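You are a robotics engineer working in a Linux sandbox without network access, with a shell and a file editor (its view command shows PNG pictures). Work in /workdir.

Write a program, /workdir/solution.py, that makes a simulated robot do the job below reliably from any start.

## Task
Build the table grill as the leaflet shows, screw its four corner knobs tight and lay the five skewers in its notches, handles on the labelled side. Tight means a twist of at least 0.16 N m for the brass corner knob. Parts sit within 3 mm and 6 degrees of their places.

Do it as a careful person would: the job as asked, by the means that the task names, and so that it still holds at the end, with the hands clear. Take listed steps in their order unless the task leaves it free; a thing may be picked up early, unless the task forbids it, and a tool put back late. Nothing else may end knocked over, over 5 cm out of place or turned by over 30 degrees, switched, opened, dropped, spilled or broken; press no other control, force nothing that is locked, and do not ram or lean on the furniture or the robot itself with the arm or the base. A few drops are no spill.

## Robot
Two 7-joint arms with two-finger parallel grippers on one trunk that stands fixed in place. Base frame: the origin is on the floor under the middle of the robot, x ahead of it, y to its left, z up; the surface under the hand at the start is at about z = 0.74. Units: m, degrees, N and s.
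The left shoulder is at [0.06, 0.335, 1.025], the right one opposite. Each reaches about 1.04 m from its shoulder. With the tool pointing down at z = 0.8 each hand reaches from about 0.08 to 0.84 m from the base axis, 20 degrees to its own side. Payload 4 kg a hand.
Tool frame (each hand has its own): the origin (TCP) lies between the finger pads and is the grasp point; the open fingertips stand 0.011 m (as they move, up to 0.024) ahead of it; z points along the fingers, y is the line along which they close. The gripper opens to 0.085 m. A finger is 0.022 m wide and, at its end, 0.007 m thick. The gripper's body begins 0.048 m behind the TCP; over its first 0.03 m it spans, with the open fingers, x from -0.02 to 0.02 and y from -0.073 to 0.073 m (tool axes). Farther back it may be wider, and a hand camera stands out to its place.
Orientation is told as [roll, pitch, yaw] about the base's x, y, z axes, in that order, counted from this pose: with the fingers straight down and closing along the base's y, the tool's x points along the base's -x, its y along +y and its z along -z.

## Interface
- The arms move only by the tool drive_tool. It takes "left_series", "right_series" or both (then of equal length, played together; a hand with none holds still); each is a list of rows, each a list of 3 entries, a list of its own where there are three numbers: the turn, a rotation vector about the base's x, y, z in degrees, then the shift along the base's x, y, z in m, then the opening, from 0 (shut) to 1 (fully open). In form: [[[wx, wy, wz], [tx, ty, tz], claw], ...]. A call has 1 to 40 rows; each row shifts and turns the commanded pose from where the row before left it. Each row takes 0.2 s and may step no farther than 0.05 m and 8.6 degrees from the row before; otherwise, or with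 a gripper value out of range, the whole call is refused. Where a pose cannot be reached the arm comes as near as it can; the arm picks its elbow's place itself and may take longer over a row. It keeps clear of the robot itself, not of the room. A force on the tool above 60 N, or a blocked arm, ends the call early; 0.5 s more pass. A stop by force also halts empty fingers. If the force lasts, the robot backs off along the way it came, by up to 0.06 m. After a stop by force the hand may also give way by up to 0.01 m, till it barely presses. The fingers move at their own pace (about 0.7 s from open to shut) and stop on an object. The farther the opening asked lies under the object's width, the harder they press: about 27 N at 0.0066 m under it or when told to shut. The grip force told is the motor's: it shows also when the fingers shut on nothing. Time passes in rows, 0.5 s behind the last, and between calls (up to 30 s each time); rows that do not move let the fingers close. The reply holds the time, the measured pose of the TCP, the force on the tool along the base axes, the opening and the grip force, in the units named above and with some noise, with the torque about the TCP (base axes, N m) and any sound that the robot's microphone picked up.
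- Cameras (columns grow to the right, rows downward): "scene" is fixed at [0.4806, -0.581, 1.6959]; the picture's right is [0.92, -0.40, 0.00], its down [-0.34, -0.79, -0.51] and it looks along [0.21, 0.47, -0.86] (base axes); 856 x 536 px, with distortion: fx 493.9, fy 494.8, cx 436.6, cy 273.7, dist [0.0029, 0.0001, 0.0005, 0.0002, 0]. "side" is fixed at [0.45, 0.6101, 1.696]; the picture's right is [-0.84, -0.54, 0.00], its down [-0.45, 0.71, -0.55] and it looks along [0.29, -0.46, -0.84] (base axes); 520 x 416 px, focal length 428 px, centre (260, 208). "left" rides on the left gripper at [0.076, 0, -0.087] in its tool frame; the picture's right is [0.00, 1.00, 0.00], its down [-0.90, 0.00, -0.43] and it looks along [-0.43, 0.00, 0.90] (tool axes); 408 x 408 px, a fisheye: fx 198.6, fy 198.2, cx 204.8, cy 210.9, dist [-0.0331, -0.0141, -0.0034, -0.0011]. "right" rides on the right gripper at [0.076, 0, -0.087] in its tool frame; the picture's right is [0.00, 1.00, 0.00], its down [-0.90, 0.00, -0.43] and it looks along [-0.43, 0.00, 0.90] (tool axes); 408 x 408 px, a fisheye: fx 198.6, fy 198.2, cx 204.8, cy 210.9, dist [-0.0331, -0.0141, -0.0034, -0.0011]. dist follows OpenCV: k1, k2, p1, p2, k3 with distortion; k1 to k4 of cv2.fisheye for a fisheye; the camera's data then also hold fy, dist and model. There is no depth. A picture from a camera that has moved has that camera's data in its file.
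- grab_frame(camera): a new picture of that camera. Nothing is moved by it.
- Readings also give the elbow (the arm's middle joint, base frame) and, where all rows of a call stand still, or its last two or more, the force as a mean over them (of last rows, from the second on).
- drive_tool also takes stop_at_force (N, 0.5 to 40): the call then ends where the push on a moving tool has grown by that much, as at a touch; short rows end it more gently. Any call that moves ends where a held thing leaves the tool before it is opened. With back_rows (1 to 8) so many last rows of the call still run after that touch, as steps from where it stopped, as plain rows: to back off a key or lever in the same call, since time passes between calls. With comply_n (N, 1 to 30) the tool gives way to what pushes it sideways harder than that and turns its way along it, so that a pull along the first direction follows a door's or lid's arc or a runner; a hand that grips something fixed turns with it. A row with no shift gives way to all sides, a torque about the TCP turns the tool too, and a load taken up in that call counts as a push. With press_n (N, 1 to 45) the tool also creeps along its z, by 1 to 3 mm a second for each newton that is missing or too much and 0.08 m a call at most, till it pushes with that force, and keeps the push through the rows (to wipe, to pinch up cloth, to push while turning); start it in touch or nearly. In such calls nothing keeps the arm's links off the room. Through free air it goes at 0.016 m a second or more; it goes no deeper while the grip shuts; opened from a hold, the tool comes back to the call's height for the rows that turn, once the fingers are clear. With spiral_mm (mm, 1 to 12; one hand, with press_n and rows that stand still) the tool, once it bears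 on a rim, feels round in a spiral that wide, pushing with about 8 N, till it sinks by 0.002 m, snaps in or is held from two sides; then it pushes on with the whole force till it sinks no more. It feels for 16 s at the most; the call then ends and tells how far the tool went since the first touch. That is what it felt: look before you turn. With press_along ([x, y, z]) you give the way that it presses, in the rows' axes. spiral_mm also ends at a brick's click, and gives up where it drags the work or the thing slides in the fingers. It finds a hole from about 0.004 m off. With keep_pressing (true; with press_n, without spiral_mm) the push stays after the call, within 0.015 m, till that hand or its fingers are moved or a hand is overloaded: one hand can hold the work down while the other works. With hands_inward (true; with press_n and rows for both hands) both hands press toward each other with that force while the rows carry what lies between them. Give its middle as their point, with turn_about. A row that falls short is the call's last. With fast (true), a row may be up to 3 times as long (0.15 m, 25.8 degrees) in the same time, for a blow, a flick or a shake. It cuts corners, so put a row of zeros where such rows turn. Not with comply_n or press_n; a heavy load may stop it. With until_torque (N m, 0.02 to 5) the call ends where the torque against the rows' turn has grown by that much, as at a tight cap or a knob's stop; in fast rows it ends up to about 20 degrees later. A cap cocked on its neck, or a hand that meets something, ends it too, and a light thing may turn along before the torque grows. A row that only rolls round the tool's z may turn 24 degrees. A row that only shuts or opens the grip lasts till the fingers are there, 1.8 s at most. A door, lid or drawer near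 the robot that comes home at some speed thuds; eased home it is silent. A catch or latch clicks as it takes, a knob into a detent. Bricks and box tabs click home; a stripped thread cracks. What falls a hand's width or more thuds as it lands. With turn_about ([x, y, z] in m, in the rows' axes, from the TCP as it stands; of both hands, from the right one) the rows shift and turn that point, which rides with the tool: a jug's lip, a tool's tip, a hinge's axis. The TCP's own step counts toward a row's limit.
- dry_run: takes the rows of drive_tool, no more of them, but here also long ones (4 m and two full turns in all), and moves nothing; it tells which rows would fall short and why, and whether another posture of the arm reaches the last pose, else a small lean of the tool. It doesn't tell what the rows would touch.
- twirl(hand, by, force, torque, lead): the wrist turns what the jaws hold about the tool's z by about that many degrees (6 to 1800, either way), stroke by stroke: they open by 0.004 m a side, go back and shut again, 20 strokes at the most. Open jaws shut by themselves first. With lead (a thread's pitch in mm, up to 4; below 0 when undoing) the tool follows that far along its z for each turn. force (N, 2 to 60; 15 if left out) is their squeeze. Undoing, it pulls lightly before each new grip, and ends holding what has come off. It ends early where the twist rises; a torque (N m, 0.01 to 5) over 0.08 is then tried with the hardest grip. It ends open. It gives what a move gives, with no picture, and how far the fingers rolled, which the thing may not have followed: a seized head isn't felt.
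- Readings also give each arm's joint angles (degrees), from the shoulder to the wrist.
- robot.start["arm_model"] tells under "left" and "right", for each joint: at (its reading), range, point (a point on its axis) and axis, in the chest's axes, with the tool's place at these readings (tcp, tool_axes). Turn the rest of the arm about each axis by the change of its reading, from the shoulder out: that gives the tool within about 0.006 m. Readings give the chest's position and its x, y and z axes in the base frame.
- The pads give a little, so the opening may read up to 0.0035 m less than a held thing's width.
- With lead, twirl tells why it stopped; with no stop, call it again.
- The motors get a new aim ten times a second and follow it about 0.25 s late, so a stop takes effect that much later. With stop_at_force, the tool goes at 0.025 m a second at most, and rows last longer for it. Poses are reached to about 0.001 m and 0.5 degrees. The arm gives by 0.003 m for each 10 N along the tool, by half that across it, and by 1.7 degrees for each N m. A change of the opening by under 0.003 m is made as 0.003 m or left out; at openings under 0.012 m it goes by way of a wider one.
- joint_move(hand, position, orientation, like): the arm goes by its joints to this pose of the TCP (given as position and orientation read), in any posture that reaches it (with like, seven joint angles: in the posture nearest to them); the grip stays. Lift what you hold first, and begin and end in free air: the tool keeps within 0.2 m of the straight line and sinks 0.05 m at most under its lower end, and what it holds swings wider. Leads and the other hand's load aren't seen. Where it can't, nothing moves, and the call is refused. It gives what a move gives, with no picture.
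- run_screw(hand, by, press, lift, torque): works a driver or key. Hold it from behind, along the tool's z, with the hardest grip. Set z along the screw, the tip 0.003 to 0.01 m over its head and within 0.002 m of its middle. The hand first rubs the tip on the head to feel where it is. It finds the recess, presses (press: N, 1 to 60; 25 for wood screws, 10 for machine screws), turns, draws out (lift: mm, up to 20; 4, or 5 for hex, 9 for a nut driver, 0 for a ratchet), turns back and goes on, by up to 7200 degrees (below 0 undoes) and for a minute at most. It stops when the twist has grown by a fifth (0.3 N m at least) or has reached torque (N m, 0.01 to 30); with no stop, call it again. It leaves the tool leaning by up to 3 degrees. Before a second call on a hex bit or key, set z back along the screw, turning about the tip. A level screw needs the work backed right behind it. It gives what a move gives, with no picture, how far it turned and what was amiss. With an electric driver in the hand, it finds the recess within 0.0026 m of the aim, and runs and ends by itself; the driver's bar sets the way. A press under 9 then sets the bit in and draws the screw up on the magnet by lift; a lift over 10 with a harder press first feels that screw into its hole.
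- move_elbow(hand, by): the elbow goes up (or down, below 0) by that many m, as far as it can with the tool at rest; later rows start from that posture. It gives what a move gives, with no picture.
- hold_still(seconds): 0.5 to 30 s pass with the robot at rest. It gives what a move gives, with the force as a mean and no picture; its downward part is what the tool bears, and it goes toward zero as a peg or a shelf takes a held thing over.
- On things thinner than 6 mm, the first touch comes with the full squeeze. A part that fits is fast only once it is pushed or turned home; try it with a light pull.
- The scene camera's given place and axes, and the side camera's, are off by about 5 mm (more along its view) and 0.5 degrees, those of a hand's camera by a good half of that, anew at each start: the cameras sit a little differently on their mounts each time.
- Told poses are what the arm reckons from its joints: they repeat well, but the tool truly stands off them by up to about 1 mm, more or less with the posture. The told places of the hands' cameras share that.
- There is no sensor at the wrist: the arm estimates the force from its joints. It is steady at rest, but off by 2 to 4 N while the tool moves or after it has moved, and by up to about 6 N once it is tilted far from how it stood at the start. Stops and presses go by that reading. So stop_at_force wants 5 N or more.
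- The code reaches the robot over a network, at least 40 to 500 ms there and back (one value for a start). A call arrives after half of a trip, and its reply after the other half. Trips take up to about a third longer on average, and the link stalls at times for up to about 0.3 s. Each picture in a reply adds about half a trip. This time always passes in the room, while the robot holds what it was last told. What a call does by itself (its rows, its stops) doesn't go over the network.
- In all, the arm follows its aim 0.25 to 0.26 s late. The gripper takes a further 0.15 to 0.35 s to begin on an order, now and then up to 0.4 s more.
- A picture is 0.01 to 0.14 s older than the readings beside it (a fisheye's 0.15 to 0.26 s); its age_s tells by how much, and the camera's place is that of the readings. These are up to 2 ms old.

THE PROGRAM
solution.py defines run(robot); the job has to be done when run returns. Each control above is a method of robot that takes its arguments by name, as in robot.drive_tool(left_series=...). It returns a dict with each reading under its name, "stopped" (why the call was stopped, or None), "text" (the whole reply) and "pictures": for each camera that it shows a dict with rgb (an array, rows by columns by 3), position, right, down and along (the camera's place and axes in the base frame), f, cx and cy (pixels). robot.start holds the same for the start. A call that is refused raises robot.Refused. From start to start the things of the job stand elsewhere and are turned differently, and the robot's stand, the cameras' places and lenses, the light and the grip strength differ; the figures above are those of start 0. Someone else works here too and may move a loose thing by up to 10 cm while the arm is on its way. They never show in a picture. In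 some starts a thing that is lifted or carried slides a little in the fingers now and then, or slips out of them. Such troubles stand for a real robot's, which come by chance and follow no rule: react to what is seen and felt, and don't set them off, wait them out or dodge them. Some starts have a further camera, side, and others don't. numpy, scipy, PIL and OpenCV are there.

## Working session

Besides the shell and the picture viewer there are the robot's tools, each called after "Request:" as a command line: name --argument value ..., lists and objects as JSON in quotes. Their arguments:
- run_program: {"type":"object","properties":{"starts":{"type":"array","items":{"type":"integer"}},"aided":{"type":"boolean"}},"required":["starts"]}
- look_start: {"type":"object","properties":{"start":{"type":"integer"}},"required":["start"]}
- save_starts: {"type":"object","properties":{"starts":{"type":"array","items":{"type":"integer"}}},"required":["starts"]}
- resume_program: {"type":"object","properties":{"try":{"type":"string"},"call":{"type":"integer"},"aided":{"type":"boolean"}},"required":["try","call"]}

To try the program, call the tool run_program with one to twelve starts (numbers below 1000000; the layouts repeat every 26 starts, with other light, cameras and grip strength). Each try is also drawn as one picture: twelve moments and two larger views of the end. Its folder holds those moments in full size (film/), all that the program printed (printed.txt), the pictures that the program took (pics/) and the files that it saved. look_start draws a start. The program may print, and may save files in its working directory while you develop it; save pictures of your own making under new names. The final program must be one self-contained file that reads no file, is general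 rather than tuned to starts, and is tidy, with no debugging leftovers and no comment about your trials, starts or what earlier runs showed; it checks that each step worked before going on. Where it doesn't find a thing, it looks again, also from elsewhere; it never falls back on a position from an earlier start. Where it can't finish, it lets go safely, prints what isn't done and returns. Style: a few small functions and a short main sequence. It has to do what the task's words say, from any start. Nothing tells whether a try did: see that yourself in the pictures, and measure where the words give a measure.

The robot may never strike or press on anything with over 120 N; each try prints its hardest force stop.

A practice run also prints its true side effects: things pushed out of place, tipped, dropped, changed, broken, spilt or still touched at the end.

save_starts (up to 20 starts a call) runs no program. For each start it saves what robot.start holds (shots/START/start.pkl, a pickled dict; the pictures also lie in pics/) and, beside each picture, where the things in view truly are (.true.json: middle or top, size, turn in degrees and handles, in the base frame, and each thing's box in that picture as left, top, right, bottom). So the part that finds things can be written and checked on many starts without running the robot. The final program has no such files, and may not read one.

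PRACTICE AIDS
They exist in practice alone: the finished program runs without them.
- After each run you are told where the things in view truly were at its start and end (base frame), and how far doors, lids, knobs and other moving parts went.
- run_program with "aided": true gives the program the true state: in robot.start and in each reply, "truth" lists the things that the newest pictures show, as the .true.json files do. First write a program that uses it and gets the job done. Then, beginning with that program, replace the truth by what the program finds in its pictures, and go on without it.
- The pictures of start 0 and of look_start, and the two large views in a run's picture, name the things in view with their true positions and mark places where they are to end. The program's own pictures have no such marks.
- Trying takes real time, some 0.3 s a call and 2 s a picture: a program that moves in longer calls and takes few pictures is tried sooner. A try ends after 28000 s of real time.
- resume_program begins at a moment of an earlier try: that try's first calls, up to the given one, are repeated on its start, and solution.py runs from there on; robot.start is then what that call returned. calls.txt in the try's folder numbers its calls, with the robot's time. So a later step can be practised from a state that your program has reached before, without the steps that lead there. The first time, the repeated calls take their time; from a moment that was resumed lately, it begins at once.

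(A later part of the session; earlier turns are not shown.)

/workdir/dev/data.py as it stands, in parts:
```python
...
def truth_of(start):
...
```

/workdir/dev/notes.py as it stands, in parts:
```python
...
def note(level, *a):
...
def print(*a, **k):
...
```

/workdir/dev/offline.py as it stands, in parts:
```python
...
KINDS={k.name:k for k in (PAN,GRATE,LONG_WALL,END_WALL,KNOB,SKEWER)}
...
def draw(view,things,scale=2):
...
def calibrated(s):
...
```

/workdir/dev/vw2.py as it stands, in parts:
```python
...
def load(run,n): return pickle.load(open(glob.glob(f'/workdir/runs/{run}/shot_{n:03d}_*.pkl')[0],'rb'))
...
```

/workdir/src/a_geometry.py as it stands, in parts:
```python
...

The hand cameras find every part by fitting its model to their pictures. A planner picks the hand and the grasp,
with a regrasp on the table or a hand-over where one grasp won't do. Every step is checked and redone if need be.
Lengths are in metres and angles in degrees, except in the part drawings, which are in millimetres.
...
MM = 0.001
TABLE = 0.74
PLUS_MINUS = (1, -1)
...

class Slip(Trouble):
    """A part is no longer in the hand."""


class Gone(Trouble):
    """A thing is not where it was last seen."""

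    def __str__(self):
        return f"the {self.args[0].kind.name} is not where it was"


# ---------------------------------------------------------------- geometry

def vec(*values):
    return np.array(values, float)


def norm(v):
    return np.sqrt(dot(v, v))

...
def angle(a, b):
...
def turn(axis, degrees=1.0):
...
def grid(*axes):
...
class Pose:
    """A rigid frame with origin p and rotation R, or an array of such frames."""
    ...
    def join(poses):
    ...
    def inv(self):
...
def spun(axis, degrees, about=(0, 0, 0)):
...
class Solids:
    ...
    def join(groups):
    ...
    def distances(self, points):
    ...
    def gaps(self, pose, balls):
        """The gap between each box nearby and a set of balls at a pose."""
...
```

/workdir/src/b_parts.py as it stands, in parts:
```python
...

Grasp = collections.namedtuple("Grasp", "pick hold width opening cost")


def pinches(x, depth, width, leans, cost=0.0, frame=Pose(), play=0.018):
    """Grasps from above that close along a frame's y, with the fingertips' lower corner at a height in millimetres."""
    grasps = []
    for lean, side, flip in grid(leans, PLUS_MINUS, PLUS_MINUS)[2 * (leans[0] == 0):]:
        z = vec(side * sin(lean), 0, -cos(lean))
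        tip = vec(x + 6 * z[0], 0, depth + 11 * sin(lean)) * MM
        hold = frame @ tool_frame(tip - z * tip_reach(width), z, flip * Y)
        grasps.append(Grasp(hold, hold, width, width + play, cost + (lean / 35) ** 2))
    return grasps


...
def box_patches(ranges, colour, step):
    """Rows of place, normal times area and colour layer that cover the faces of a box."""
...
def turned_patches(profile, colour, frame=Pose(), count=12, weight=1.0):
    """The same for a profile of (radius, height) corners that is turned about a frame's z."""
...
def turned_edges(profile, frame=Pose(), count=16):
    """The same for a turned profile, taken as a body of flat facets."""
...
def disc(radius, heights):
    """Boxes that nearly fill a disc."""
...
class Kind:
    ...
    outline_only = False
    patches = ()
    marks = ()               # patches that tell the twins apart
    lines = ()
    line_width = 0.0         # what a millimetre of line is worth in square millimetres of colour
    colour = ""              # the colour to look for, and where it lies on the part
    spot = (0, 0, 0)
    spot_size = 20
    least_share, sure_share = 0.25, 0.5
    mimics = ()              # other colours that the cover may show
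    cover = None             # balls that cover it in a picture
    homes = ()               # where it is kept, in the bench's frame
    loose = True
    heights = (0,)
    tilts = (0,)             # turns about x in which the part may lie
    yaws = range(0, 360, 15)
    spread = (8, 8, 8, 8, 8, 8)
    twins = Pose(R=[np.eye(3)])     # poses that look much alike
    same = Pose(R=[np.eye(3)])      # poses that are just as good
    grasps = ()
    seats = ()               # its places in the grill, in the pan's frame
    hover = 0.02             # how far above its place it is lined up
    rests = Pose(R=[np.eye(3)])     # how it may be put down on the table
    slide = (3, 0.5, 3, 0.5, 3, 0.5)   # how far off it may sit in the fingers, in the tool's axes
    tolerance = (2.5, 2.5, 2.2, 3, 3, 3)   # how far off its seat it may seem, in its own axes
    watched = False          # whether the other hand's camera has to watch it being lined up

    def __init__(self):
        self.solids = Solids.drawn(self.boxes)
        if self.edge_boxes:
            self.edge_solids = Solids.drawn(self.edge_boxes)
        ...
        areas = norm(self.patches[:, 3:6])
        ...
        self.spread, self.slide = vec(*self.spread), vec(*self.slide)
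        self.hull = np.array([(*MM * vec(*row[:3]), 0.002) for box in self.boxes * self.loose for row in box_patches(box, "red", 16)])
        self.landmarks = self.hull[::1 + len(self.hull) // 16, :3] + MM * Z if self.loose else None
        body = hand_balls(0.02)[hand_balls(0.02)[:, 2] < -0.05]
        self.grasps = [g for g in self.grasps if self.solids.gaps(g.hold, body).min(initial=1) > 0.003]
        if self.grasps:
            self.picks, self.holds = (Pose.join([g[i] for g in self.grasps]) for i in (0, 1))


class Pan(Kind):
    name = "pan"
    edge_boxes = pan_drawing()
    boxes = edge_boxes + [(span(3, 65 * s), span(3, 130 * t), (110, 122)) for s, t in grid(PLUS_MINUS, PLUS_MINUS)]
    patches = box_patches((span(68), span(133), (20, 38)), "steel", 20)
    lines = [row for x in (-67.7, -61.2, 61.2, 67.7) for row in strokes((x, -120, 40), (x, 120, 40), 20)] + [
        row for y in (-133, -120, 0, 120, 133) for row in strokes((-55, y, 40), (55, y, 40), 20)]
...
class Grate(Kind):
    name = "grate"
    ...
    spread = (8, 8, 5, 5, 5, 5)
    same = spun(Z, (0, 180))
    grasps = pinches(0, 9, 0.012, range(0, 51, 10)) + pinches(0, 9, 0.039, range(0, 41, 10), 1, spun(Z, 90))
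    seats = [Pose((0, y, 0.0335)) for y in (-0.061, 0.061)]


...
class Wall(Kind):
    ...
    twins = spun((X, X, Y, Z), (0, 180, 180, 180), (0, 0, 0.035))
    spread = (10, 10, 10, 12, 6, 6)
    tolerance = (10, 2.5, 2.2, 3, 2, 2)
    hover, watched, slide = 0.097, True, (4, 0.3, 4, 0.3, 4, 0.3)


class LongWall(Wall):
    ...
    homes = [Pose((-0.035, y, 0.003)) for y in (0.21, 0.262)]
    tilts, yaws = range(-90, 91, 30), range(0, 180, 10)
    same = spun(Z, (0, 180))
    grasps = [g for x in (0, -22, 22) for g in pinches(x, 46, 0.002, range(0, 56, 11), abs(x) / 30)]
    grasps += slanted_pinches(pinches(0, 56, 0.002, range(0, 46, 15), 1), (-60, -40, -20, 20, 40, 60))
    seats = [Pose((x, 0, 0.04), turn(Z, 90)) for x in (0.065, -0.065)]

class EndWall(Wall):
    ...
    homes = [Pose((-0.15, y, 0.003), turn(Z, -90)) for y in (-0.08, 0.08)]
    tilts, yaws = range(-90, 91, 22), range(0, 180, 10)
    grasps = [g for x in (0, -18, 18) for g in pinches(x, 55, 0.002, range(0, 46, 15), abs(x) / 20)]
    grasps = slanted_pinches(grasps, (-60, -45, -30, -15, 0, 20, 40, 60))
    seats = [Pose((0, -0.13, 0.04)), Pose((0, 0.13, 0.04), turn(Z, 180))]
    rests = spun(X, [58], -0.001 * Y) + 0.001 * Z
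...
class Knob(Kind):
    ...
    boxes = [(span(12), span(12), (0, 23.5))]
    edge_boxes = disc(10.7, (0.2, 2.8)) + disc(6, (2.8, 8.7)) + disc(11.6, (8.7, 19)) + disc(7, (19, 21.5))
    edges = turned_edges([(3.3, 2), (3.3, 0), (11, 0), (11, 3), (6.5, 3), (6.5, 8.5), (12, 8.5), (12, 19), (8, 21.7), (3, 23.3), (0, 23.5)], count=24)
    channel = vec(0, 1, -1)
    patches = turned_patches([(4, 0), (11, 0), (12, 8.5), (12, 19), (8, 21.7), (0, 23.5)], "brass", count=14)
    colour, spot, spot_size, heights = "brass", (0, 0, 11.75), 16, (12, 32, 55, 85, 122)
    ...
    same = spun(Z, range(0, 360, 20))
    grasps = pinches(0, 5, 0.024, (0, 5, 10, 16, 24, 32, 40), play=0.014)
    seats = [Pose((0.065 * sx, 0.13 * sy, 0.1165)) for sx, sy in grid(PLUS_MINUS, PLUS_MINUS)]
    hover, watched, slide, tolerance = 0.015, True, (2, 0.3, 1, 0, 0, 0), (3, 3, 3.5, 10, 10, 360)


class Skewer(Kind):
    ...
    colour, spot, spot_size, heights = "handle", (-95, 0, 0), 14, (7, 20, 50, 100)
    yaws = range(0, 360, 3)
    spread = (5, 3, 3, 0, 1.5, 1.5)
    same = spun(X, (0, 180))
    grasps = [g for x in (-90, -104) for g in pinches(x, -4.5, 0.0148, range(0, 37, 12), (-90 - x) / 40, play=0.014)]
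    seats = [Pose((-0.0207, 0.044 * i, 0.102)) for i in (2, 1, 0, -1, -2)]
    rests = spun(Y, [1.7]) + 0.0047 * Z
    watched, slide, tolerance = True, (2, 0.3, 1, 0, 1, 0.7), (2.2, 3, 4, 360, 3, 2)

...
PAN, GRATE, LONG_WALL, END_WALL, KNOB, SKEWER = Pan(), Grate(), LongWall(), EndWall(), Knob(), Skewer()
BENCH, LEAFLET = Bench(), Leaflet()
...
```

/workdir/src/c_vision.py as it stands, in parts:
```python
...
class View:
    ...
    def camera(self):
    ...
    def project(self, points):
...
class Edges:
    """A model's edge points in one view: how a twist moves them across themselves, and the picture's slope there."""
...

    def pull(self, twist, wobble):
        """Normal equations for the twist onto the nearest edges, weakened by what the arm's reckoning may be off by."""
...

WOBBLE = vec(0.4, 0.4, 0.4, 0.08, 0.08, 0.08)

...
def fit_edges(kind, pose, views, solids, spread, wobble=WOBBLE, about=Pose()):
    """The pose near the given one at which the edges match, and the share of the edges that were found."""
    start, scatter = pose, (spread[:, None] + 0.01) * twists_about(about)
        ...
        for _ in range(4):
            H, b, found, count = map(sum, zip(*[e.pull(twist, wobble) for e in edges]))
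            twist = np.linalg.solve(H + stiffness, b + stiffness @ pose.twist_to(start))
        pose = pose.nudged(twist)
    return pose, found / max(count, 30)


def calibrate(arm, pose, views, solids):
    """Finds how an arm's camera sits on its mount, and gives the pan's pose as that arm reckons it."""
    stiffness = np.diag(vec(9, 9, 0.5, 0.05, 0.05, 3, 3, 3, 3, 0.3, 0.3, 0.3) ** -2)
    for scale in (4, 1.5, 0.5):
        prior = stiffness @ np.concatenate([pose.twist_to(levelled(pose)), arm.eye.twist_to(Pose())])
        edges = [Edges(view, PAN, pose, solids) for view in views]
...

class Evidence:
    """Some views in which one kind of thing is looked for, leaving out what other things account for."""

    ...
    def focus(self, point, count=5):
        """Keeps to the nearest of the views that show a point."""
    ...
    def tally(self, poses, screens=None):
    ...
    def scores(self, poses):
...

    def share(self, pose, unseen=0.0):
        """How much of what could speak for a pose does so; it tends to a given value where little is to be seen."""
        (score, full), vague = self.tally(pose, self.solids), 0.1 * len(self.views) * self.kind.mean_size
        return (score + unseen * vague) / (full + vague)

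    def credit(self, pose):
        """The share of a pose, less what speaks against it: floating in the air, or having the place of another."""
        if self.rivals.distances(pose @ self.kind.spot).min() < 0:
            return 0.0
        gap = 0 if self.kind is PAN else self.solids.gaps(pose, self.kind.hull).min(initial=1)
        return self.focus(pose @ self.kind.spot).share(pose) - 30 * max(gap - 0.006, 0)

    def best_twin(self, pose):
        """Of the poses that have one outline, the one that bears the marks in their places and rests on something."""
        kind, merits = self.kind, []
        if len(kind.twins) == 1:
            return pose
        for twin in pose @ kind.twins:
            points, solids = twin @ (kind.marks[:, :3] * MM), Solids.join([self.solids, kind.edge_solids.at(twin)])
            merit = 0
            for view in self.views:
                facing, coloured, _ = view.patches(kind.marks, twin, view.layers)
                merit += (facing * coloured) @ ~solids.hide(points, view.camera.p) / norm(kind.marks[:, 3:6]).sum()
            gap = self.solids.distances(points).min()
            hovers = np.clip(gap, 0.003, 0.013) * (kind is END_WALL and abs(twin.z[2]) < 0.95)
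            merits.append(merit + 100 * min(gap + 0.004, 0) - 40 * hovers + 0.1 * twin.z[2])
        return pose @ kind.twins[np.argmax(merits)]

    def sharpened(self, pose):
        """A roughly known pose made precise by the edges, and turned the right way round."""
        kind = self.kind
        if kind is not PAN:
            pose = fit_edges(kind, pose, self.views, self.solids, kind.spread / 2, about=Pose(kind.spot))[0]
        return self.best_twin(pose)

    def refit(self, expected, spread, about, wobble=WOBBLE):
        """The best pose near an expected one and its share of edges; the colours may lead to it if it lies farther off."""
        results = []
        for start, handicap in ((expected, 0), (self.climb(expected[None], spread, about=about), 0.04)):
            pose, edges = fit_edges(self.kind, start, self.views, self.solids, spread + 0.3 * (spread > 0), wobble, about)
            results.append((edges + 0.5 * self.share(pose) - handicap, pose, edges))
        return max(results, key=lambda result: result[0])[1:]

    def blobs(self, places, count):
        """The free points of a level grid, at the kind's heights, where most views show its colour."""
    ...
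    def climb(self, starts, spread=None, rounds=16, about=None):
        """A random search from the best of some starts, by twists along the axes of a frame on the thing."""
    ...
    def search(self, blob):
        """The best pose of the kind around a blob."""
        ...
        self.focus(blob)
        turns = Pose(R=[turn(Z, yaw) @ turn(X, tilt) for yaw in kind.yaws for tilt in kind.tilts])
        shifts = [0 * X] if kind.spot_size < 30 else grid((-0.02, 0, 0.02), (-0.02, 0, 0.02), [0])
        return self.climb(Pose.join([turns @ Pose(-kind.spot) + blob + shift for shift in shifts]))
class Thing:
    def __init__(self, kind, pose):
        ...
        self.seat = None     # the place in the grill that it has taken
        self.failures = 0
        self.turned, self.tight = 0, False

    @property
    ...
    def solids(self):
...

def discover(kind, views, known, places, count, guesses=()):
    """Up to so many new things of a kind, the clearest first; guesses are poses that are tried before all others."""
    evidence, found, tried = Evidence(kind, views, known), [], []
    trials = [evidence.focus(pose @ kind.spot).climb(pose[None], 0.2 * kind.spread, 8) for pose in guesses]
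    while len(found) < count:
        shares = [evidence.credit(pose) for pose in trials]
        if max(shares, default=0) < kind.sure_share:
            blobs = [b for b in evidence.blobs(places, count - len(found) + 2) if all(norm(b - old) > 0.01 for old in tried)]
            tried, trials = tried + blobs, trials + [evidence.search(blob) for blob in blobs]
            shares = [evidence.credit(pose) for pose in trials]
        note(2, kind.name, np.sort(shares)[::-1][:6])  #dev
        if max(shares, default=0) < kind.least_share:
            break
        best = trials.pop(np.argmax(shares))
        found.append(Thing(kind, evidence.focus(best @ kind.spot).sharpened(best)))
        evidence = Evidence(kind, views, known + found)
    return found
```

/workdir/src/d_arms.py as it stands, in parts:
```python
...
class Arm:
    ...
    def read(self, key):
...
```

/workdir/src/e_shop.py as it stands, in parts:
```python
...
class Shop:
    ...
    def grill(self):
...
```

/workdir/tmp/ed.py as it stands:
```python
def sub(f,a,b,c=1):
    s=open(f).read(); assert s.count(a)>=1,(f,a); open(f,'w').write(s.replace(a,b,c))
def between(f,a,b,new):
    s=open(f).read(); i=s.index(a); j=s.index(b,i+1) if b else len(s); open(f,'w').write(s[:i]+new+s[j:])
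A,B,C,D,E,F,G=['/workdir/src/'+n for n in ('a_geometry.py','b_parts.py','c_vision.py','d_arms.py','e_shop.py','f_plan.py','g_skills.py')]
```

```bash
cd /workdir/tmp && cat > e25.py <<'EOF'
from ed import *
sub(A,'''The hand cameras find every part by fitting its model to their pictures. A planner picks the hand and the grasp,
with a regrasp on the table or a hand-over where one grasp won't do. Every step is checked and redone if need be.''',
'''The hand cameras find every part by fitting its model to their pictures. A planner picks the hand and the grasp,
with a regrasp on the table where one grasp won't do. Every step is checked and redone if need be.''')
between(A,'class Slip(Trouble):','# ---------------------------------------------------------------- geometry','''class Gone(Trouble):
    """A thing is not where it was last seen."""

    def __str__(self):
        return f"the {self.args[0].kind.name} is not where it was"


class Slip(Gone):
    """A part is no longer in the hand."""

    def __str__(self):
        return f"the {self.args[0].kind.name} has slipped from the hand"


''')
# ---- parts
sub(B,'Grasp = collections.namedtuple("Grasp", "pick hold width opening cost")',
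'''# The tool's pose on a part before and after the fingers shut; only with a firm grasp is a part put into the grill.
Grasp = collections.namedtuple("Grasp", "pick hold width opening cost firm")''')
sub(B,'frame=Pose(), play=0.018):','frame=Pose(), play=0.018, firm=True):')
sub(B,'cost + (lean / 35) ** 2))','cost + (lean / 35) ** 2, firm))')
sub(B,"    least_share, sure_share = 0.25, 0.5\n","")
sub(B,"    tilts = (0,)             # turns about x in which the part may lie\n","    tilts = Pose(R=[np.eye(3)])     # how it may lean as it lies\n")
sub(B,"    watched = False          # whether the other hand's camera has to watch it being lined up\n",
"    watch = None             # the tool's axis along which the other hand's camera watches it being lined up\n    hull = None              # balls that fill it\n")
sub(B,'''        self.hull = np.array([(*MM * vec(*row[:3]), 0.002) for box in self.boxes * self.loose for row in box_patches(box, "red", 16)])
        self.landmarks = self.hull[::1 + len(self.hull) // 16, :3] + MM * Z if self.loose else None
''','''        if self.loose:
            skin = MM * np.array([(*row[:3], 2) for box in self.boxes for row in box_patches(box, "red", 16)])
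            self.landmarks = skin[::1 + len(skin) // 16, :3] + MM * Z
            self.hull = skin if self.hull is None else MM * self.hull
''')
sub(B,'''            self.picks, self.holds = (Pose.join([g[i] for g in self.grasps]) for i in (0, 1))
''','''            self.picks, self.holds = (Pose.join([g[i] for g in self.grasps]) for i in (0, 1))
            self.firm = np.array([g.firm for g in self.grasps])

    def rest(self, random):
        """A pose in which it can be put down, drawn by lot, in the bench's frame and mostly near its middle."""
        place = vec(random.uniform(-0.22, 0.15), np.clip(random.normal(0, 0.25), -0.52, 0.52), 0)
        pose = Pose(place, turn(Z, random.uniform(0, 360))) @ self.rests[random.integers(len(self.rests))]
        return pose + X * max(-0.215 - (pose @ self.corners)[:, 0].min(), 0)
''')
sub(B,"    hover, watched, slide = 0.097, True, (4, 0.3, 4, 0.3, 4, 0.3)\n",'''    hover, watch, slide = 0.097, Y, (4, 0.3, 4, 0.3, 4, 0.3)
    flat_pinches = [g for x, side in grid((0, -20, 20), PLUS_MINUS) for g in pinches(
        x, -1.8, 0.07, (0, 8), 2 + abs(x) / 20, spun(X, 90 * side) + 0.035 * Z, 0.01, False)]

    def rest(self, random):
        """It has to lie with its top edge over the table's edge to be taken up again, if it has no handle to lie on."""
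        if self is END_WALL and random.random() < 0.7:
            return super().rest(random)
        side = random.integers(-1, 2)
        edge = vec(random.uniform(-0.15, 0.1), 0.61 * side, 0) if side else vec(-0.235, random.uniform(-0.5, 0.5), 0)
        return Pose(edge, turn(Z, 180 - 90 * side)) @ Pose((-0.048, 0, 0.001), turn(Z, -90) @ turn(X, -90))
''')
sub(B,"    tilts, yaws = range(-90, 91, 30), range(0, 180, 10)\n","    tilts, yaws = spun(X, range(-90, 91, 30)), range(0, 180, 10)\n")
sub(B,"    tilts, yaws = range(-90, 91, 22), range(0, 180, 10)\n","    tilts, yaws = spun(X, range(-90, 91, 22)), range(0, 180, 10)\n")
sub(B,"(-60, -40, -20, 20, 40, 60))\n","(-60, -40, -20, 20, 40, 60)) + Wall.flat_pinches\n")
sub(B,"(-60, -45, -30, -15, 0, 20, 40, 60))\n","(-60, -45, -30, -15, 0, 20, 40, 60)) + Wall.flat_pinches\n")
between(B,'    edge_boxes = disc(10.7','    channel = vec(0, 1, -1)','''    edge_boxes = disc(10.7, (0.2, 2.8)) + disc(6, (2.8, 8.7)) + disc(11.6, (8.7, 17.3)) + disc(8.5, (17.3, 19.8))
    head = [(12, 8.5), (12, 17.3), (9.5, 20), (6, 22.2), (0, 23.5)]
    edges = turned_edges([(3.3, 2), (3.3, 0), (11, 0), (11, 3), (6.5, 3), (6.5, 8.5)] + head, count=24)
    hull = np.array([(0, 0, 11.75, 14)])
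''')
sub(B,'turned_patches([(4, 0), (11, 0), (12, 8.5), (12, 19), (8, 21.7), (0, 23.5)], "brass", count=14)','turned_patches([(4, 0), (11, 0)] + head, "brass", count=14)')
sub(B,'''    grasps = pinches(0, 5, 0.024, (0, 5, 10, 16, 24, 32, 40), play=0.014)
''','''    stances = Pose.join([Pose(R=turn(Z, range(0, 360, step)) @ turn(Y, tilt)) for tilt, step in ((0, 360), (180, 360), (90, 20), (45, 45))])
    grasps = pinches(0, 5, 0.024, (0, 5, 10, 16, 24, 32, 40), play=0.014)
    grasps += [g for lean in (50, 60, 75, 90, 120, 135, 150, 180)
               for g in pinches(0, 7.75, 0.024, [0], 2, spun(Y, lean, 0.01175 * Z), 0.02, False)]
    rests = Pose.join([Pose(), Pose(), spun(Y, 90, 0.01175 * Z)])
''')
sub(B,"    hover, watched, slide, tolerance = 0.015, True, (2, 0.3, 1, 0, 0, 0), (3, 3, 3.5, 10, 10, 360)\n",
"    hover, watch, slide, tolerance = 0.015, X, (2, 0.3, 1, 0, 0, 0), (3, 3, 3, 20, 20, 360)\n")
sub(B,"    yaws = range(0, 360, 3)\n","    tilts, yaws = spun(Y, (0, 15, 30, -15)), range(0, 360, 3)\n")
sub(B,"(-90 - x) / 40, play=0.014)]\n","(-90 - x) / 40, play=0.014)]\n    grasps += [g for x in (-20, 15, 50) for g in pinches(x, -3, 0.005, range(0, 37, 12), 3, play=0.016)]\n")
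sub(B,"    watched, slide, tolerance = True, (2, 0.3, 1, 0, 1, 0.7)","    watch, slide, tolerance = Y, (2, 0.3, 1, 0, 1, 0.7)")
# ---- vision
sub(C,'''    """The pose near the given one at which the edges match, and the share of the edges that were found."""''','''    """The pose near the given one at which the edges match."""''')
sub(C,"H, b, found, count = map(sum, zip(*[e.pull(twist, wobble) for e in edges]))","H, b = map(sum, zip(*[e.pull(twist, wobble) for e in edges]))")
sub(C,"    return pose, found / max(count, 30)\n",'''    return pose


def edge_share(kind, pose, views, solids):
    """How many of a model's edge points lie on edges in the pictures; it tends to a middling share where few show."""
    weights = np.concatenate([Edges(view, kind, pose, solids).match(np.zeros(6))[1] for view in views])
    return (weights.sum() + 4) / (len(weights) + 10)
''')
between(C,'    def pull(self, twist, wobble):','WOBBLE =','''    def match(self, twist):
        """For each point, the way to the edge that is nearest after a twist, and how much that edge counts."""
        before, peak, after = self.slope[:, :-2], self.slope[:, 1:-1], self.slope[:, 2:]
        miss = self.steps[1:-1] - (self.moves @ twist)[:, None]
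        merit = (peak > after) * (peak >= before) * np.sqrt(peak) * np.exp(-miss ** 2 / 2)
        best = np.arange(len(merit)), merit.argmax(1)
        offset = self.steps[best[1] + 1] + (0.125 * (before - after) / (before + after - 2 * peak - 1e-9))[best].clip(-0.2, 0.2)
        return offset, np.minimum(peak[best] / 0.12, 1) ** 2 * np.maximum(1 - (miss[best] / 1.6) ** 2, 0) ** 2

    def pull(self, twist, wobble):
        """Normal equations for the twist onto the nearest edges, weakened by what the arm's reckoning may be off by."""
        offset, weight = self.match(twist)
        H, b, A = self.moves.T * weight @ self.moves, self.moves.T @ (weight * offset), self.sway * wobble
        soften = np.linalg.inv(np.eye(6) + H @ A @ A.T)
        return soften @ H, soften @ b


''')
between(C,'    def share(self, pose, unseen=0.0):','    def best_twin','''    def share(self, pose, unseen=0.0):
        """How much of what could speak for a pose does so; it tends to a given value where little is to be seen."""
        (score, full), vague = self.tally(pose, self.solids), 0.1 * len(self.views) * self.kind.mean_size
        return (score + unseen * vague) / (full + vague)

    def merit(self, pose, unseen=0.0):
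        """How well edges and colours bear out a pose: about 1 for a thing that is there, under a half for none."""
        if self.kind is PAN:
            return 2 * self.share(pose)
        return edge_share(self.kind, pose, self.views, self.solids) + 0.5 * self.share(pose, unseen)

    def credit(self, pose):
        """The merit of a pose, less what speaks against it: floating in the air, or having the place of another."""
        if self.rivals.distances(pose @ self.kind.spot).min() < 0:
            return 0.0
        gap = 0 if self.kind is PAN else self.solids.gaps(pose, self.kind.hull).min(initial=1)
        return self.focus(pose @ self.kind.spot).merit(pose) - 30 * max(gap - 0.006, 0)

    def best_stance(self, pose):
        """Of the ways in which a knob may lie about its middle, the one whose edges show best."""
        fits, middle = [], Pose(KNOB.spot)
        for stance in KNOB.stances:
            tilt = round(angle(stance.z, Z))
            spread = vec(2, 2, 2, 6 * (tilt > 0), 6 * (tilt > 0), 0)
            fit = fit_edges(KNOB, stance @ middle.inv() + pose @ KNOB.spot, self.views, self.solids, spread, about=middle)
            fits.append((edge_share(KNOB, fit, self.views, self.solids) - {0: 0, 45: 0.1}.get(tilt, 0.03), fit))
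        note(2, 'stances', ' '.join('%.2f' % max(f[0] for f in part) for part in (fits[:1], fits[1:2], fits[2:20], fits[20:])))  #dev
        return max(fits, key=lambda fit: fit[0])[1]

''')
sub(C,'''        if len(kind.twins) == 1:
            return pose
''','''        if len(kind.twins) == 1:
            return pose
''')
between(C,'    def sharpened(self, pose):','    def blobs','''    def sharpened(self, pose):
        """A roughly known pose made precise by the edges, and turned the right way round."""
        kind = self.kind
        if kind is not PAN:
            pose = fit_edges(kind, pose, self.views, self.solids, kind.spread / 2, about=Pose(kind.spot))
        return self.best_twin(pose)

    def refit(self, expected, spread, about, wobble=WOBBLE):
        """The best pose near an expected one; the colours may lead to it if it lies farther off."""
        near, far = (fit_edges(self.kind, start, self.views, self.solids, spread + 0.3 * (spread > 0), wobble, about)
                     for start in (expected, self.climb(expected[None], spread, about=about)))
        return far if self.merit(far) > self.merit(near) + 0.04 else near

''')
sub(C,"        turns = Pose(R=[turn(Z, yaw) @ turn(X, tilt) for yaw in kind.yaws for tilt in kind.tilts])\n","        turns = Pose.join([spun(Z, kind.yaws) @ tilt for tilt in kind.tilts])\n")
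sub(C,"        self.failures = 0\n        self.turned, self.tight = 0, False\n","        self.failures = 0\n")
between(C,'def discover(',None,'''def discover(kind, views, known, places, count, guesses=()):
    """Up to so many new things of a kind, the clearest first; guesses are poses that are tried before all others."""
    evidence, found, tried = Evidence(kind, views, known), [], []
    trials = [evidence.sharpened(evidence.focus(pose @ kind.spot).climb(pose[None], 0.2 * kind.spread, 8)) for pose in guesses]
    while len(found) < count:
        credits = [evidence.credit(pose) for pose in trials]
        if max(credits, default=0) < SURE:
            blobs = [b for b in evidence.blobs(places, count - len(found) + 2) if all(norm(b - old) > 0.01 for old in tried)]
            tried, trials = tried + blobs, trials + [evidence.sharpened(evidence.search(blob)) for blob in blobs]
            credits = [evidence.credit(pose) for pose in trials]
        note(2, kind.name, ' '.join('%.2f' % c for c in np.sort(credits)[::-1][:7]))  #dev
        if max(credits, default=0) < LIKELY:
            break
        found.append(Thing(kind, trials.pop(np.argmax(credits))))
        evidence = Evidence(kind, views, known + found)
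    return found
''')
sub(C,"class Evidence:\n","LIKELY, SURE = 0.5, 0.85     # merits\n\n\nclass Evidence:\n")
EOF
python3 e25.py && cd .. && D=1 python3 tmp/v5.py 2,13 2>&1 | cut -c1-200
```

```text
2 B1 0.43 F [191.  80.   2.] 0.17    long wall 0.96 0.95
    long wall 0.84 0.53 0.27 0.25
 | L  3/1 1/0    end wall 1.00 0.88
    end wall 0.88
 | E  2/0 1/0    grate 0.83 0.82 0.70 0.65
    grate 0.70 0.70 0.35 0.00 0.00
 | G  1/1 4/2    knob 1.05 1.05 0.92 0.90 0.89 -29.88
    knob 0.92 0.90 0.89 0.00 -29.88
    knob 0.90 0.89 0.00 -29.88
    knob 0.89 0.00 -29.99
 | K  2/0 2/0 1/0 1/0    skewer 0.87 0.84 0.32 0.17 0.13
    skewer 1.00 0.95 0.95 0.84 0.84 0.83 0.76
    skewer 0.95 0.95 0.84 0.84 0.76 0.32 0.17
    skewer 0.86 0.86 0.84 0.84 0.76 0.32 0.17
    skewer 0.84 0.76 0.32 0.18 0.17 0.13 0.00
 | S  1/1 2/1 135/90 2/1 2/3 t24
13 B1 0.44 F [157. 112.   4.] 0.15    long wall 1.04 1.00
    long wall 1.09
 | L  1/0 1/0    end wall 1.10 0.13
    end wall 1.19 1.19 1.19 0.13
 | E  3/0 0/1    grate 1.12 1.11 0.94 0.83
    grate 0.94 0.53 0.00
 | G  1/0 1/1    knob 1.21 1.16 1.06 -0.14 -29.09 -29.18
    knob 1.16 1.06 -0.14 -29.09 -29.18
    knob 1.06 -0.14 -29.09 -29.18
    knob -0.14 -29.09 -29.18
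 | K MISSING 2/0 2/0 2/0    skewer 0.95 0.92 0.89 0.37 0.31
    skewer 0.92 0.89 0.37 0.31
    skewer 0.89 0.37 0.31
    skewer 1.01 1.01 0.82 0.68 0.37 0.31
    skewer 0.82 0.68 0.37 0.31 0.00 -2.20
 | S  1/1 1/0 1/0 1/0 8/1 t19
```

```bash
cd /workdir && cat tmp/new.txt; (D=1 python3 tmp/v5.py 3,6,10,16,18 > tmp/o1 2>&1 & D=1 python3 tmp/v5.py 19,22,23,24 > tmp/o2 2>&1; wait); cat tmp/o1 tmp/o2 | tr '\n' '~' | sed 's/~    [a-z ]*/ ; /g; s/    [a-z ]*/ : /g; s/~ |/ =>/g' | tr '~' '\n' | sed 's/ -[0-9][0-9]*\.[0-9]*//g' | cut -c1-1200
```

```text
2 B1 0.42 F [191.  80.   2.] 0.16 | L  2/1 11/6 | E  2/0 1/0 | G  1/2 3/2 | K  1/0 2/0 1/0 1/0 | S  134/89 3/10 1/5 3/0 9/6 t23
3 B1 0.37 F [227. -81.  -1.] 0.15 | L  0/0 1/0 | E  1/0 1/1 | G  10/3 2/2 | K  0/0 1/0 1/0 2/0 | S  1/3 3/9 2/7 14/7 2/6 t20
6 B1 0.41 F [220. -51.   3.] 0.12 | L  1/0 1/0 | E  5/5 1/0 | G  1/1 3/5 | K  1/0 1/0 0/0 1/0 | S  1/1 2/3 3/1 3/1 5/1 t21
19 B1 0.25 F [ 188. -105.    4.] 0.19 | L  4/1 1/1 | E  2/2 0/1 | G  9/3 2/1 | K  1/0 1/0 1/0 1/0 | S  3/1 3/1 4/2 4/2 2/1 t39
10 B3 0.36 F [187.   1.   6.] 0.09 | L  3/1 1/1 | E  1/1 1/0 | G  1/1 1/1 | K  1/0 1/0 2/0 1/0 | S  2/5 4/1 1/0 5/0 2/4 t42
13 B1 0.42 F [157. 112.   4.] 0.15 | L  1/0 1/0 | E  3/0 0/1 | G  1/0 1/1 | K  2/0 2/0 1/0 48/0 | S  1/1 3/2 11/3 3/1 4/2 t17
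16 B1 0.42 F [188.  33.   4.] 0.12 | L  0/1 1/0 | E  1/3 0/0 | G  1/1 7/2 | K  0/0 0/0 1/0 1/0 | S MISSING 3/1 2/4 1/1 3/8 t16
18 B0 0.46 F [236.  -4.   3.] 0.14 | L  3/0 1/0 | E  11/6 2/6 | G  1/1 2/1 | K  1/0 2/0 0/0 1/0 | S  2/0 4/1 4/1 2/3 2/0 t19
22 B1 0.46 F [198.  87.   6.] 0.13 | L  3/0 1/0 | E  11/31T1 1/1 | G  11/2 22/6 | K  1/0 1/0 1/0 2/0 | S MISSING 3/1 2/2 2/7 1/1 t21
23 B0 0.41 F [221.  21.   3.] 0.14 | L  1/0 1/0 | E  9/29 1/1 | G  1/4 1/1 | K  2/0 1/0 2/0 1/0 | S  2/4 2/1 3/6 3/6 1/9 t18
24 B1 0.45 F [157. -90.   5.] 0.17 | L  1/0 2/1 | E  0/1 1/1 | G  2/2 1/1 | K  1/0 1/0 2/0 1/0 | S  2/0 1/2 1/1 2/1 1/9 t17
3 B1 0.39 F [227. ] 0.15 : 1.06 0.98 ; 1.12 => L  1/0 0/0 : 1.26 1.25 0.48 0.45 0.23 0.21 ; 1.25 0.41 0.21 0.21 0.02 => E  1/0 1/1 : 1.00 0.92 0.84 0.76 ; 0.92 0.51 0.00 => G  1/1 2/1 : 1.15 1.10 1.09 1.05 ; 1.10 1.09 1.05 ; 1.09 1.05 ; 1.05 => K  1/0 1/0 2/0 1/0 : 0.97 0.95 0.88 0.32 0.29 ; 0.95 0.88 0.32 0.29 ; 0.88 0.32 0.29 ; 1.14 1.01 1.01 0.32 0.29 ; 1.01 1.01 0.29 0.29 => S  1/0 1/1 1/0 14/8 1/0 t18
6 B1 0.43 F [220.   3.] 0.12 : 1.03 1.01 ; 1.09 => L  1/0 1/0 : 0.86 0.59 ; 1.29 1.29 1.29 0.59 => E  5/5 1/0 : 0.89 0.88 0.78 0.69 ; 0.69 0.57 0.19 0.00 0.00 => G  1/1 3/5 : 1.02 1.02 0.99 0.99 0.98 0.93 ; 0.99 0.99 0.98 0.93 0.00 ; 0.98 0.93 0.00 0.00 ; 0.93 0.00 0.00 => K  1/0 2/0 3/0 1/0 : 0.92 0.92 0.90 0.22 0.18 ; 0.92 0.90 0.22 0.18 ; 0.90 0.22 0.18 ; 1.05 1.05 0.93 0.88 0.22 0.18 ; 0.93 0.22 0.18 0.00 0.00 => S  1/1 1/0 1/0 1/1 1/1 t19
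10 B3 0.38 F [187.   1.   6.] 0.09 : 1.03 0.95 ; 0.84 0.49 0.49 0.32 => L  1/1 3/1 : 0.91 0.13 ; 1.23 1.23 0.60 0.13 => E  1/0 1/1 : 0.94 0.94 0.80 0.78 ; 0.78 0.78 0.57 0.00 0.00 => G  1/1 2/0 : 1.06 1.06 0.99 0.99 0.98 0.94 ; 0.99 0.99 0.98 0.94 0.00 ; 0.98 0.94 0.00 0.00 ; 0.94 0.00 0.00 => K  2/0 2/0 3/0 1/0 : 0.92 0.87 0.86 0.81 0.19 ; 0.87 0.86 0.81 0.19 ; 0.86 0.81 0.19 ; 0.92 0.91 0.82 0.81 0.19 ; 0.82 0.82 0.81 0.19 0.00 => S  1/1 1/0 2/1 3/2 2/1 t24
16 B1 0.44 F [188.  33.   4.] 0.12 : 1.05 0.96 ; 1.08 => L  1/0 0/0 : 1.29 1.29 1.29 1.27 0.42 0.28 ; 1.27 0.42 0.00 0.00 => E  1/3 0/0 : 0.84 0.83 0.81 0.31 ; 0.81 0.78 0.31 0.00 => G  7/2 1/1 : 1.07 1.06 1.05 0.98 0.89 ; 1.05 0.98 0.89 0.00 ; 0.98 0.89 0.00 ; 0.89 0.00 => K  1/0 2/0 1/0 2/0 : 0.85 0.74 0.30 0.29 0.20 ; 1.11 1.08 1.01 1.00 1.00 0.74 0.48 ; 1.01 1.00 1.00 0.74 0.48 0.30 0.29 ; 1.00 0.74 0.48 0.30 0.26 0.20 0.00 ; 0.74 0.61 0.48 0.30 0.26 0.20 0.11 => S  2/0 1/0 1/1 1/1 1/0 t26
18 B0 0.48 F [236.    3.] 0.14 : 0.99 0.93 ; 0.93 => L  3/0 1/0 : 1.26 1.26 1.08 1.05 0.32 0.10 ; 1.08 1.05 0.32 0.02 0.00 => E  2/6 6/3 : 0.99 0.99 0.82 0.67 ; 0.82 0.82 0.67 0.00 => G  1/1 2/1 : 1.14 1.01 0.99 0.96 0.88 ; 1.01 0.99 0.96 0.88 ; 0.99 0.96 0.88 ; 0.96 0.88 => K  1/0 1/0 1/0 1/0 : 0.92 0.89 0.83 0.35 0.21 ; 0.89 0.83 0.35 0.21 ; 1.01 1.00 0.87 0.83 0.77 0.74 0.35 ; 0.87 0.83 0.77 0.74 0.35 0.21 0.00 ; 0.83 0.77 0.74 0.35 0.21 0.00 => S  1/0 1/1 1/0 1/1 1/0 t26
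19 B1 0.27 F [ 188. : 4.] 0.19 : 0.96 0.91 ; 0.97 => L  1/1 4/1 : 1.26 1.25 1.24 0.62 0.02 ; 1.20 1.19 0.49 0.02 0.00 0.00 => E  2/2 0/1 : 0.88 0.81 0.76 0.18 ; 0.81 0.76 0.18 => G  2/1 2/2 : 0.99 0.93 0.89 0.86 ; 0.93 0.89 0.86 ; 0.89 0.86 ; 0.86 => K  1/0 1/0 1/0 2/0 : 0.91 0.89 0.88 0.78 0.04 ; 0.89 0.88 0.78 0.04 ; 0.88 0.78 0.04 ; 0.97 0.96 0.78 0.76 0.67 0.04 ; 0.78 0.76 0.67 0.39 0.04 0.00 => S  2/0 2/0 1/0 2/0 1/1 t22
22 B1 0.48 F [198.  87.   6.] 0.13 : 1.06 0.95 ; 0.96 => L  1/0 3/0 : 0.91 0.88 0.88 0.84 0.26 0.16 ; 1.19 1.17 0.68 0.55 0.19 0.11 0.00 => E  13/31T1 1/1 : 0.97 0.96 0.96 0.89 ; 0.89 0.00 0.00 => G  2/1 1/0 : 1.20 1.03 1.01 0.97 0.94 0.94 ; 1.03 1.01 0.97 0.94 0.94 ; 0.97 0.94 0.94 0.00 ; 0.94 0.94 0.00 => K  2/0 1/0 1/0 2/0 : 0.86 0.85 0.37 0.29 0.18 ; 1.11 1.10 1.10 1.10 0.85 0.68 0.67 ; 1.10 1.10 0.85 0.68 0.67 0.37 0.29 ; 0.85 0.78 0.76 0.68 0.67 0.37 0.29 ; 0.78 0.76 0.37 0.29 0.18 0.00 0.00 => S  1/0 1/1 1/0 1/0 1/2 t25
23 B0 0.44 F [221.  21.   3.] 0.14 : 1.01 0.96 ; 1.00 => L  1/0 1/0 : 0.99 0.95 0.87 0.81 0.19 0.08 ; 1.25 1.24 0.59 0.56 0.50 0.16 0.06 => E  10/28 1/1 : 0.83 0.81 0.74 0.64 ; 0.81 0.64 0.43 => G  1/4 1/1 : 1.05 0.99 0.90 0.89 0.89 ; 0.99 0.90 0.89 0.89 ; 0.94 0.94 0.90 ; 0.90 0.00 => K  2/0 2/0 2/0 1/0 : 0.90 0.89 0.86 0.34 0.22 ; 0.89 0.86 0.34 0.22 ; 0.86 0.34 0.22 ; 1.02 1.01 1.00 0.94 0.34 0.22 ; 1.00 0.94 0.34 0.22 0.00 => S  1/0 1/0 1/1 1/1 0/1 t26
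24 B1 0.47 F [157.   5.] 0.17 : 1.00 1.00 ; 0.99 => L  1/0 1/0 : 1.24 1.24 1.22 1.16 0.12 0.08 ; 1.22 1.16 0.11 0.05 0.00 => E  0/0 1/1 : 0.93 0.67 0.67 0.52 ; 0.67 0.52 0.46 0.18 => G  1/1 2/2 : 1.11 1.01 0.97 0.92 ; 1.01 0.97 0.92 ; 0.97 0.92 ; 0.96 0.07 => K  2/0 1/0 1/0 2/0 : 0.95 0.87 0.82 0.18 0.10 ; 0.87 0.82 0.18 0.10 ; 1.00 0.99 0.97 0.82 0.79 0.77 0.18 ; 0.97 0.82 0.79 0.77 0.18 0.10 0.00 ; 0.82 0.79 0.77 0.18 0.10 0.00 => S  1/0 1/0 1/1 0/1 2/0 t25
```

```bash
cd /workdir && cat > tmp/v6.py <<'EOF'
exec(open('dev/offline.py').read())
ims=[]
for s in (22,23):
    arms,V,T=calibrated(s); found=pickle.load(open(f'tmp/found_{s}.pkl','rb'))
    p=[q for n,q in found if n=='end wall'][0]; tr=min([q for n,q in truth_of(s) if n=='end wall'],key=lambda q:norm(q.p-p.p))
    print(angle(p.z,Z),angle(tr.z,Z),p.p,tr.p,p.x,tr.x)
    for v in sorted(V,key=lambda v:norm(v.camera.p-p.p))[:4]:
        im=draw(v,[(END_WALL,p)],3); u=(v.project(p@END_WALL.spot)*3).astype(int); im=cv2.copyMakeBorder(im,200,200,200,200,0)
        ims.append(im[u[1]:u[1]+400,u[0]:u[0]+400])
cv2.imwrite('tmp/o.png',np.vstack([np.hstack(ims[:4]),np.hstack(ims[4:])]))
EOF
python3 tmp/v6.py
```

```text
90.48096539317217 59.00000000000001 [0.48 0.05 0.75] [0.55 0.06 0.74] [ 0.21 -0.98  0.01] [ 0.21 -0.98  0.  ]
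86.93415865197431 59.00000000000001 [0.54 0.   0.75] [0.54 0.   0.74] [-0.15 -0.99 -0.02] [-0.14 -0.99  0.  ]
```

View /workdir/tmp/o.png

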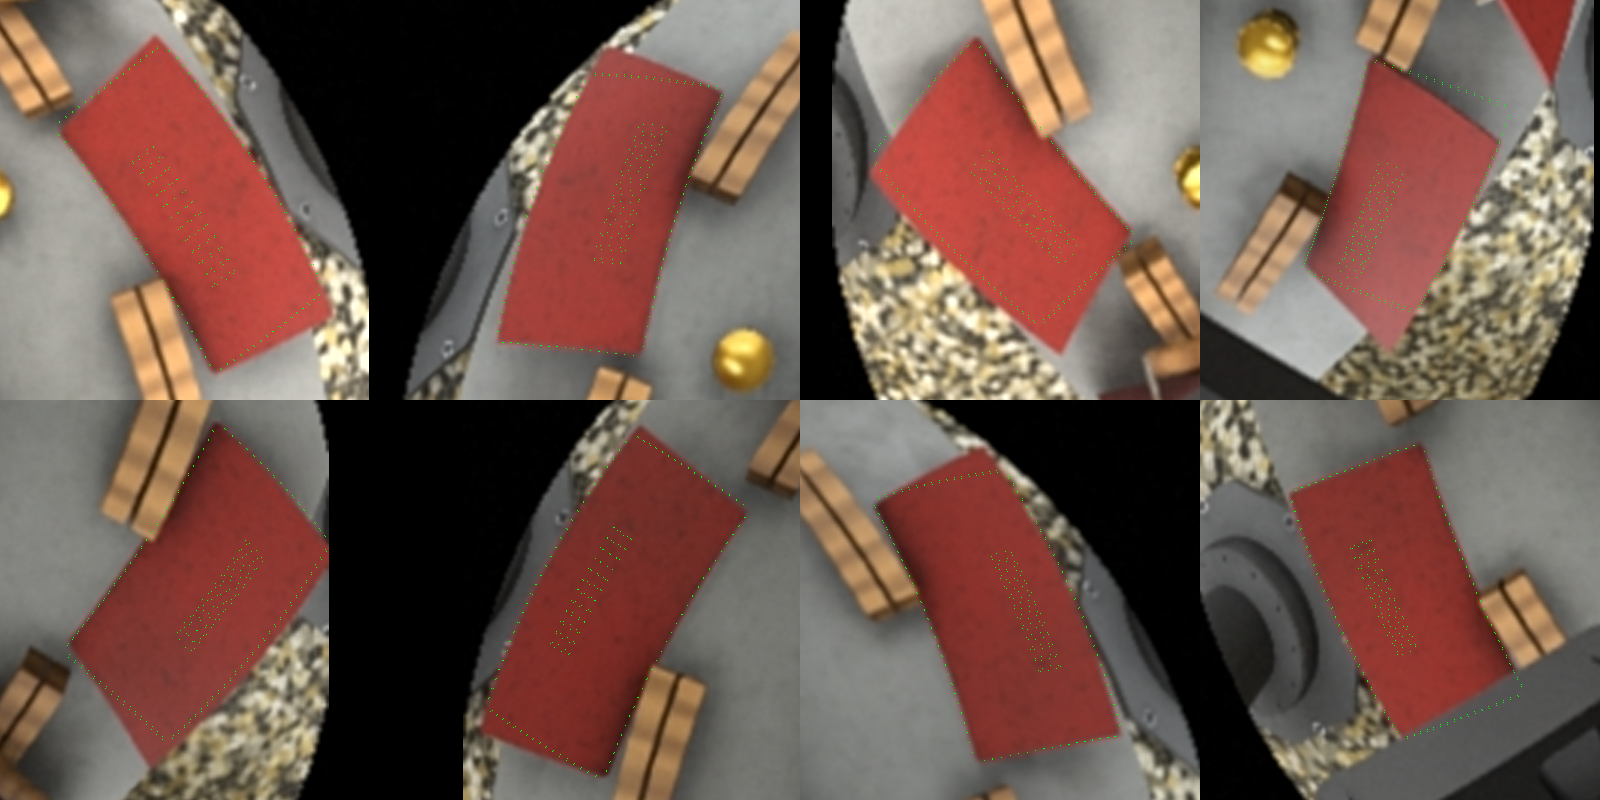

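```bash
cd /workdir/tmp && cat > e26.py <<'EOF'
from ed import *
sub(B,"    twins = Pose(R=[np.eye(3)])     # poses that look much alike\n","    twins = Pose(R=[np.eye(3)])     # poses that have the same outline\n    lookalikes = Pose(R=[np.eye(3)])    # poses that share many of its edges\n")
sub(B,"    same = spun(Z, (0, 180))\n    grasps = pinches(0, 9,","    same, lookalikes = spun(Z, (0, 180)), Pose(grid((0, -0.008, 0.008), (0, -0.0134, 0.0134), [0]))\n    grasps = pinches(0, 9,")
sub(B,"    spread = (10, 10, 10, 12, 6, 6)\n","    lookalikes = Pose.join([spun(X, np.arange(-45, 46, 1.5), height * Z) for height in (0, 0.07)])\n    spread = (10, 10, 10, 12, 6, 6)\n")
between(C,'    def refit(self','    def blobs','''    def refit(self, expected, others, spread, about, wobble=WOBBLE):
        """The best pose near an expected one, or near the one among some others that the colours lead to."""
        near, far = (fit_edges(self.kind, start, self.views, self.solids, spread + 0.3 * (spread > 0), wobble, about)
                     for start in (expected, self.climb(others, spread, about=about)))
        return far if self.merit(far) > self.merit(near) + 0.04 else near

''')
sub(C,"            pose = fit_edges(kind, pose, self.views, self.solids, kind.spread / 2, about=Pose(kind.spot))\n",
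"            pose = self.refit(pose, pose @ kind.lookalikes, scale * kind.spread, Pose(kind.spot))\n")
sub(C,"def sharpened(self, pose):","def sharpened(self, pose, scale=0.5):")
EOF
python3 e26.py && cd .. && (D=1 python3 tmp/v5.py 3,6,16,18,2 > tmp/o1 2>&1 & D=1 python3 tmp/v5.py 19,22,23,24,10 > tmp/o2 2>&1; wait); cat tmp/o1 tmp/o2 | tr '\n' '~' | sed 's/    [a-z ]* [-0-9. ]*~//g' | tr '~' '\n'  | cut -c1-1200
```

```text
3 B1 0.39 F [227. -81.  -1.] 0.15 | L  1/0 0/0 | E  1/0 1/1 | G  1/1 2/2 | K  1/0 1/0 2/0 0/0 | S  1/0 1/0 1/0 14/8 1/0 t41
6 B1 0.43 F [220. -51.   3.] 0.12 | L  1/0 1/0 | E  1/0 5/5 | G  1/2 2/4 | K  1/0 2/0 3/0 1/0 | S  1/1 1/0 1/0 1/1 1/1 t41
16 B1 0.44 F [188.  33.   4.] 0.12 | L  1/0 0/0 | E  1/3 0/0 | G  1/1 1/2 | K  1/0 2/0 1/0 3/0 | S  1/0 1/0 1/0 1/1 1/0 t50
18 B0 0.48 F [236.  -4.   3.] 0.14 | L  3/0 1/0 | E  2/6 4/3 | G  1/1 2/1 | K  1/0 1/0 1/0 1/0 | S  1/1 1/0 1/0 1/1 1/0 t48
2 B1 0.43 F [191.  80.   2.] 0.17 | L  1/0 3/1 | E  2/0 1/0 | G  1/1 3/2 | K  2/0 2/0 1/0 1/0 | S  1/1 2/1 135/90 2/1 2/1 t53
19 B1 0.27 F [ 188. -105.    4.] 0.19 | L  1/1 4/1 | E  2/2 0/1 | G  2/1 2/2 | K  1/0 1/0 1/0 2/0 | S  2/0 2/0 1/0 1/0 1/1 t44
22 B1 0.48 F [198.  87.   6.] 0.13 | L  1/0 3/0 | E  1/1 1/1 | G  2/1 1/0 | K  2/0 1/0 1/0 2/0 | S  1/0 1/1 1/0 1/0 1/0 t54
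23 B0 0.44 F [221.  21.   3.] 0.14 | L  1/0 1/0 | E  10/28 1/1 | G  1/3 1/1 | K  2/0 3/0 2/0 1/0 | S  1/0 1/0 1/1 1/1 0/1 t45
24 B1 0.47 F [157. -90.   5.] 0.17 | L  1/0 1/0 | E  0/0 1/1 | G  1/1 2/2 | K  2/0 1/0 1/0 2/0 | S  1/0 1/0 1/1 0/1 2/1 t49
10 B3 0.38 F [187.   1.   6.] 0.09 | L  1/1 3/1 | E  1/0 1/1 | G  1/0 2/0 | K  3/0 2/0 3/0 1/0 | S  1/0 1/1 2/1 3/2 2/0 t56
```

```bash
cd /workdir && cat > tmp/v7.py <<'EOF'
exec(open('dev/offline.py').read())
s=23
arms,V,T=calibrated(s); found=pickle.load(open(f'tmp/found_{s}.pkl','rb'))
p=[q for n,q in found if n=='end wall'][0]; tr=min([q for n,q in truth_of(s) if n=='end wall'],key=lambda q:norm(q.p-p.p))
KINDS.update(bench=BENCH,leaflet=LEAFLET)
known=[Thing(KINDS[n],q) for n,q in found if n in('pan','bench','leaflet','long wall')]
ev=Evidence(END_WALL,V,known).focus(p@END_WALL.spot)
print([ (v.camera.p*1000).round().tolist() for v in ev.views])
for q in (p,tr,*(p@END_WALL.twins),*(tr@END_WALL.twins)): print('%.0f %.0f'%tuple(ev.tally(q)),'%.0f'%ev.scores(q[None])[0],'%.2f'%ev.merit(q),(q@END_WALL.corners)[:,2].min()-TABLE, angle(q.z,Z))
print((ev.scores(p@END_WALL.lookalikes)/1000).round())
q=ev.sharpened(p); print(angle(q.z,Z),ev.merit(q))
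EOF
python3 tmp/v7.py
```

```text
[[566.0, 11.0, 987.0], [579.0, -84.0, 968.0], [560.0, 61.0, 991.0], [580.0, 48.0, 1006.0], [576.0, 20.0, 1011.0]]
35499 45201 10232 0.99 -0.018633519940217447 87.00536798326688
31811 43972 29066 1.11 -0.002081178373265269 59.00000000000001
35499 45201 10232 0.99 -0.018633519940217447 87.00536798326688
35496 45201 34131 0.99 0.006184641564084714 92.99463201673315
35499 45201 8390 0.99 -0.01999182222136331 92.99463201673314
35496 45201 34131 0.99 0.006184641564084714 87.00536798326688
31811 43972 29066 1.11 -0.002081178373265269 59.00000000000001
31810 43972 31764 1.11 0.00011684228727548707 121.0
31811 43972 11401 1.11 -0.015472168320926682 121.0
31810 43972 31764 1.11 0.00011684228727559809 59.00000000000001
[ 30.  31.  31.  30.  30.  30.  30.  30.  29.  29.  28.  28.  28.  28.  28.  29.  28.  26.  25.  23.  22.  20.  19.  18.  17.  16.  15.  14.  13.  12.  10.   9.   7.   6.   4.   2.   0.  -2.  -4.
  -7.  -8. -10. -12. -13. -15. -16. -17. -19. -20. -21. -22. -23. -24. -25. -25. -26. -26. -27. -27. -27. -28. -18. -17. -15. -14. -12. -11.  -9.  -7.  -6.  -4.  -2.  -1.  -1.  -1.  -0.   0.   1.
   1.   2.   2.   3.   4.   5.   5.   6.   6.   7.   7.   8.   9.  10.  11.  12.  12.  13.  14.  14.  15.  15.  16.  17.  17.  17.  17.  18.  18.  18.  19.  19.  20.  19.  20.  20.  20.  20.  20.
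  20.  20.  20.  20.  19.]
58.29943795130544 1.2014042763955544
```

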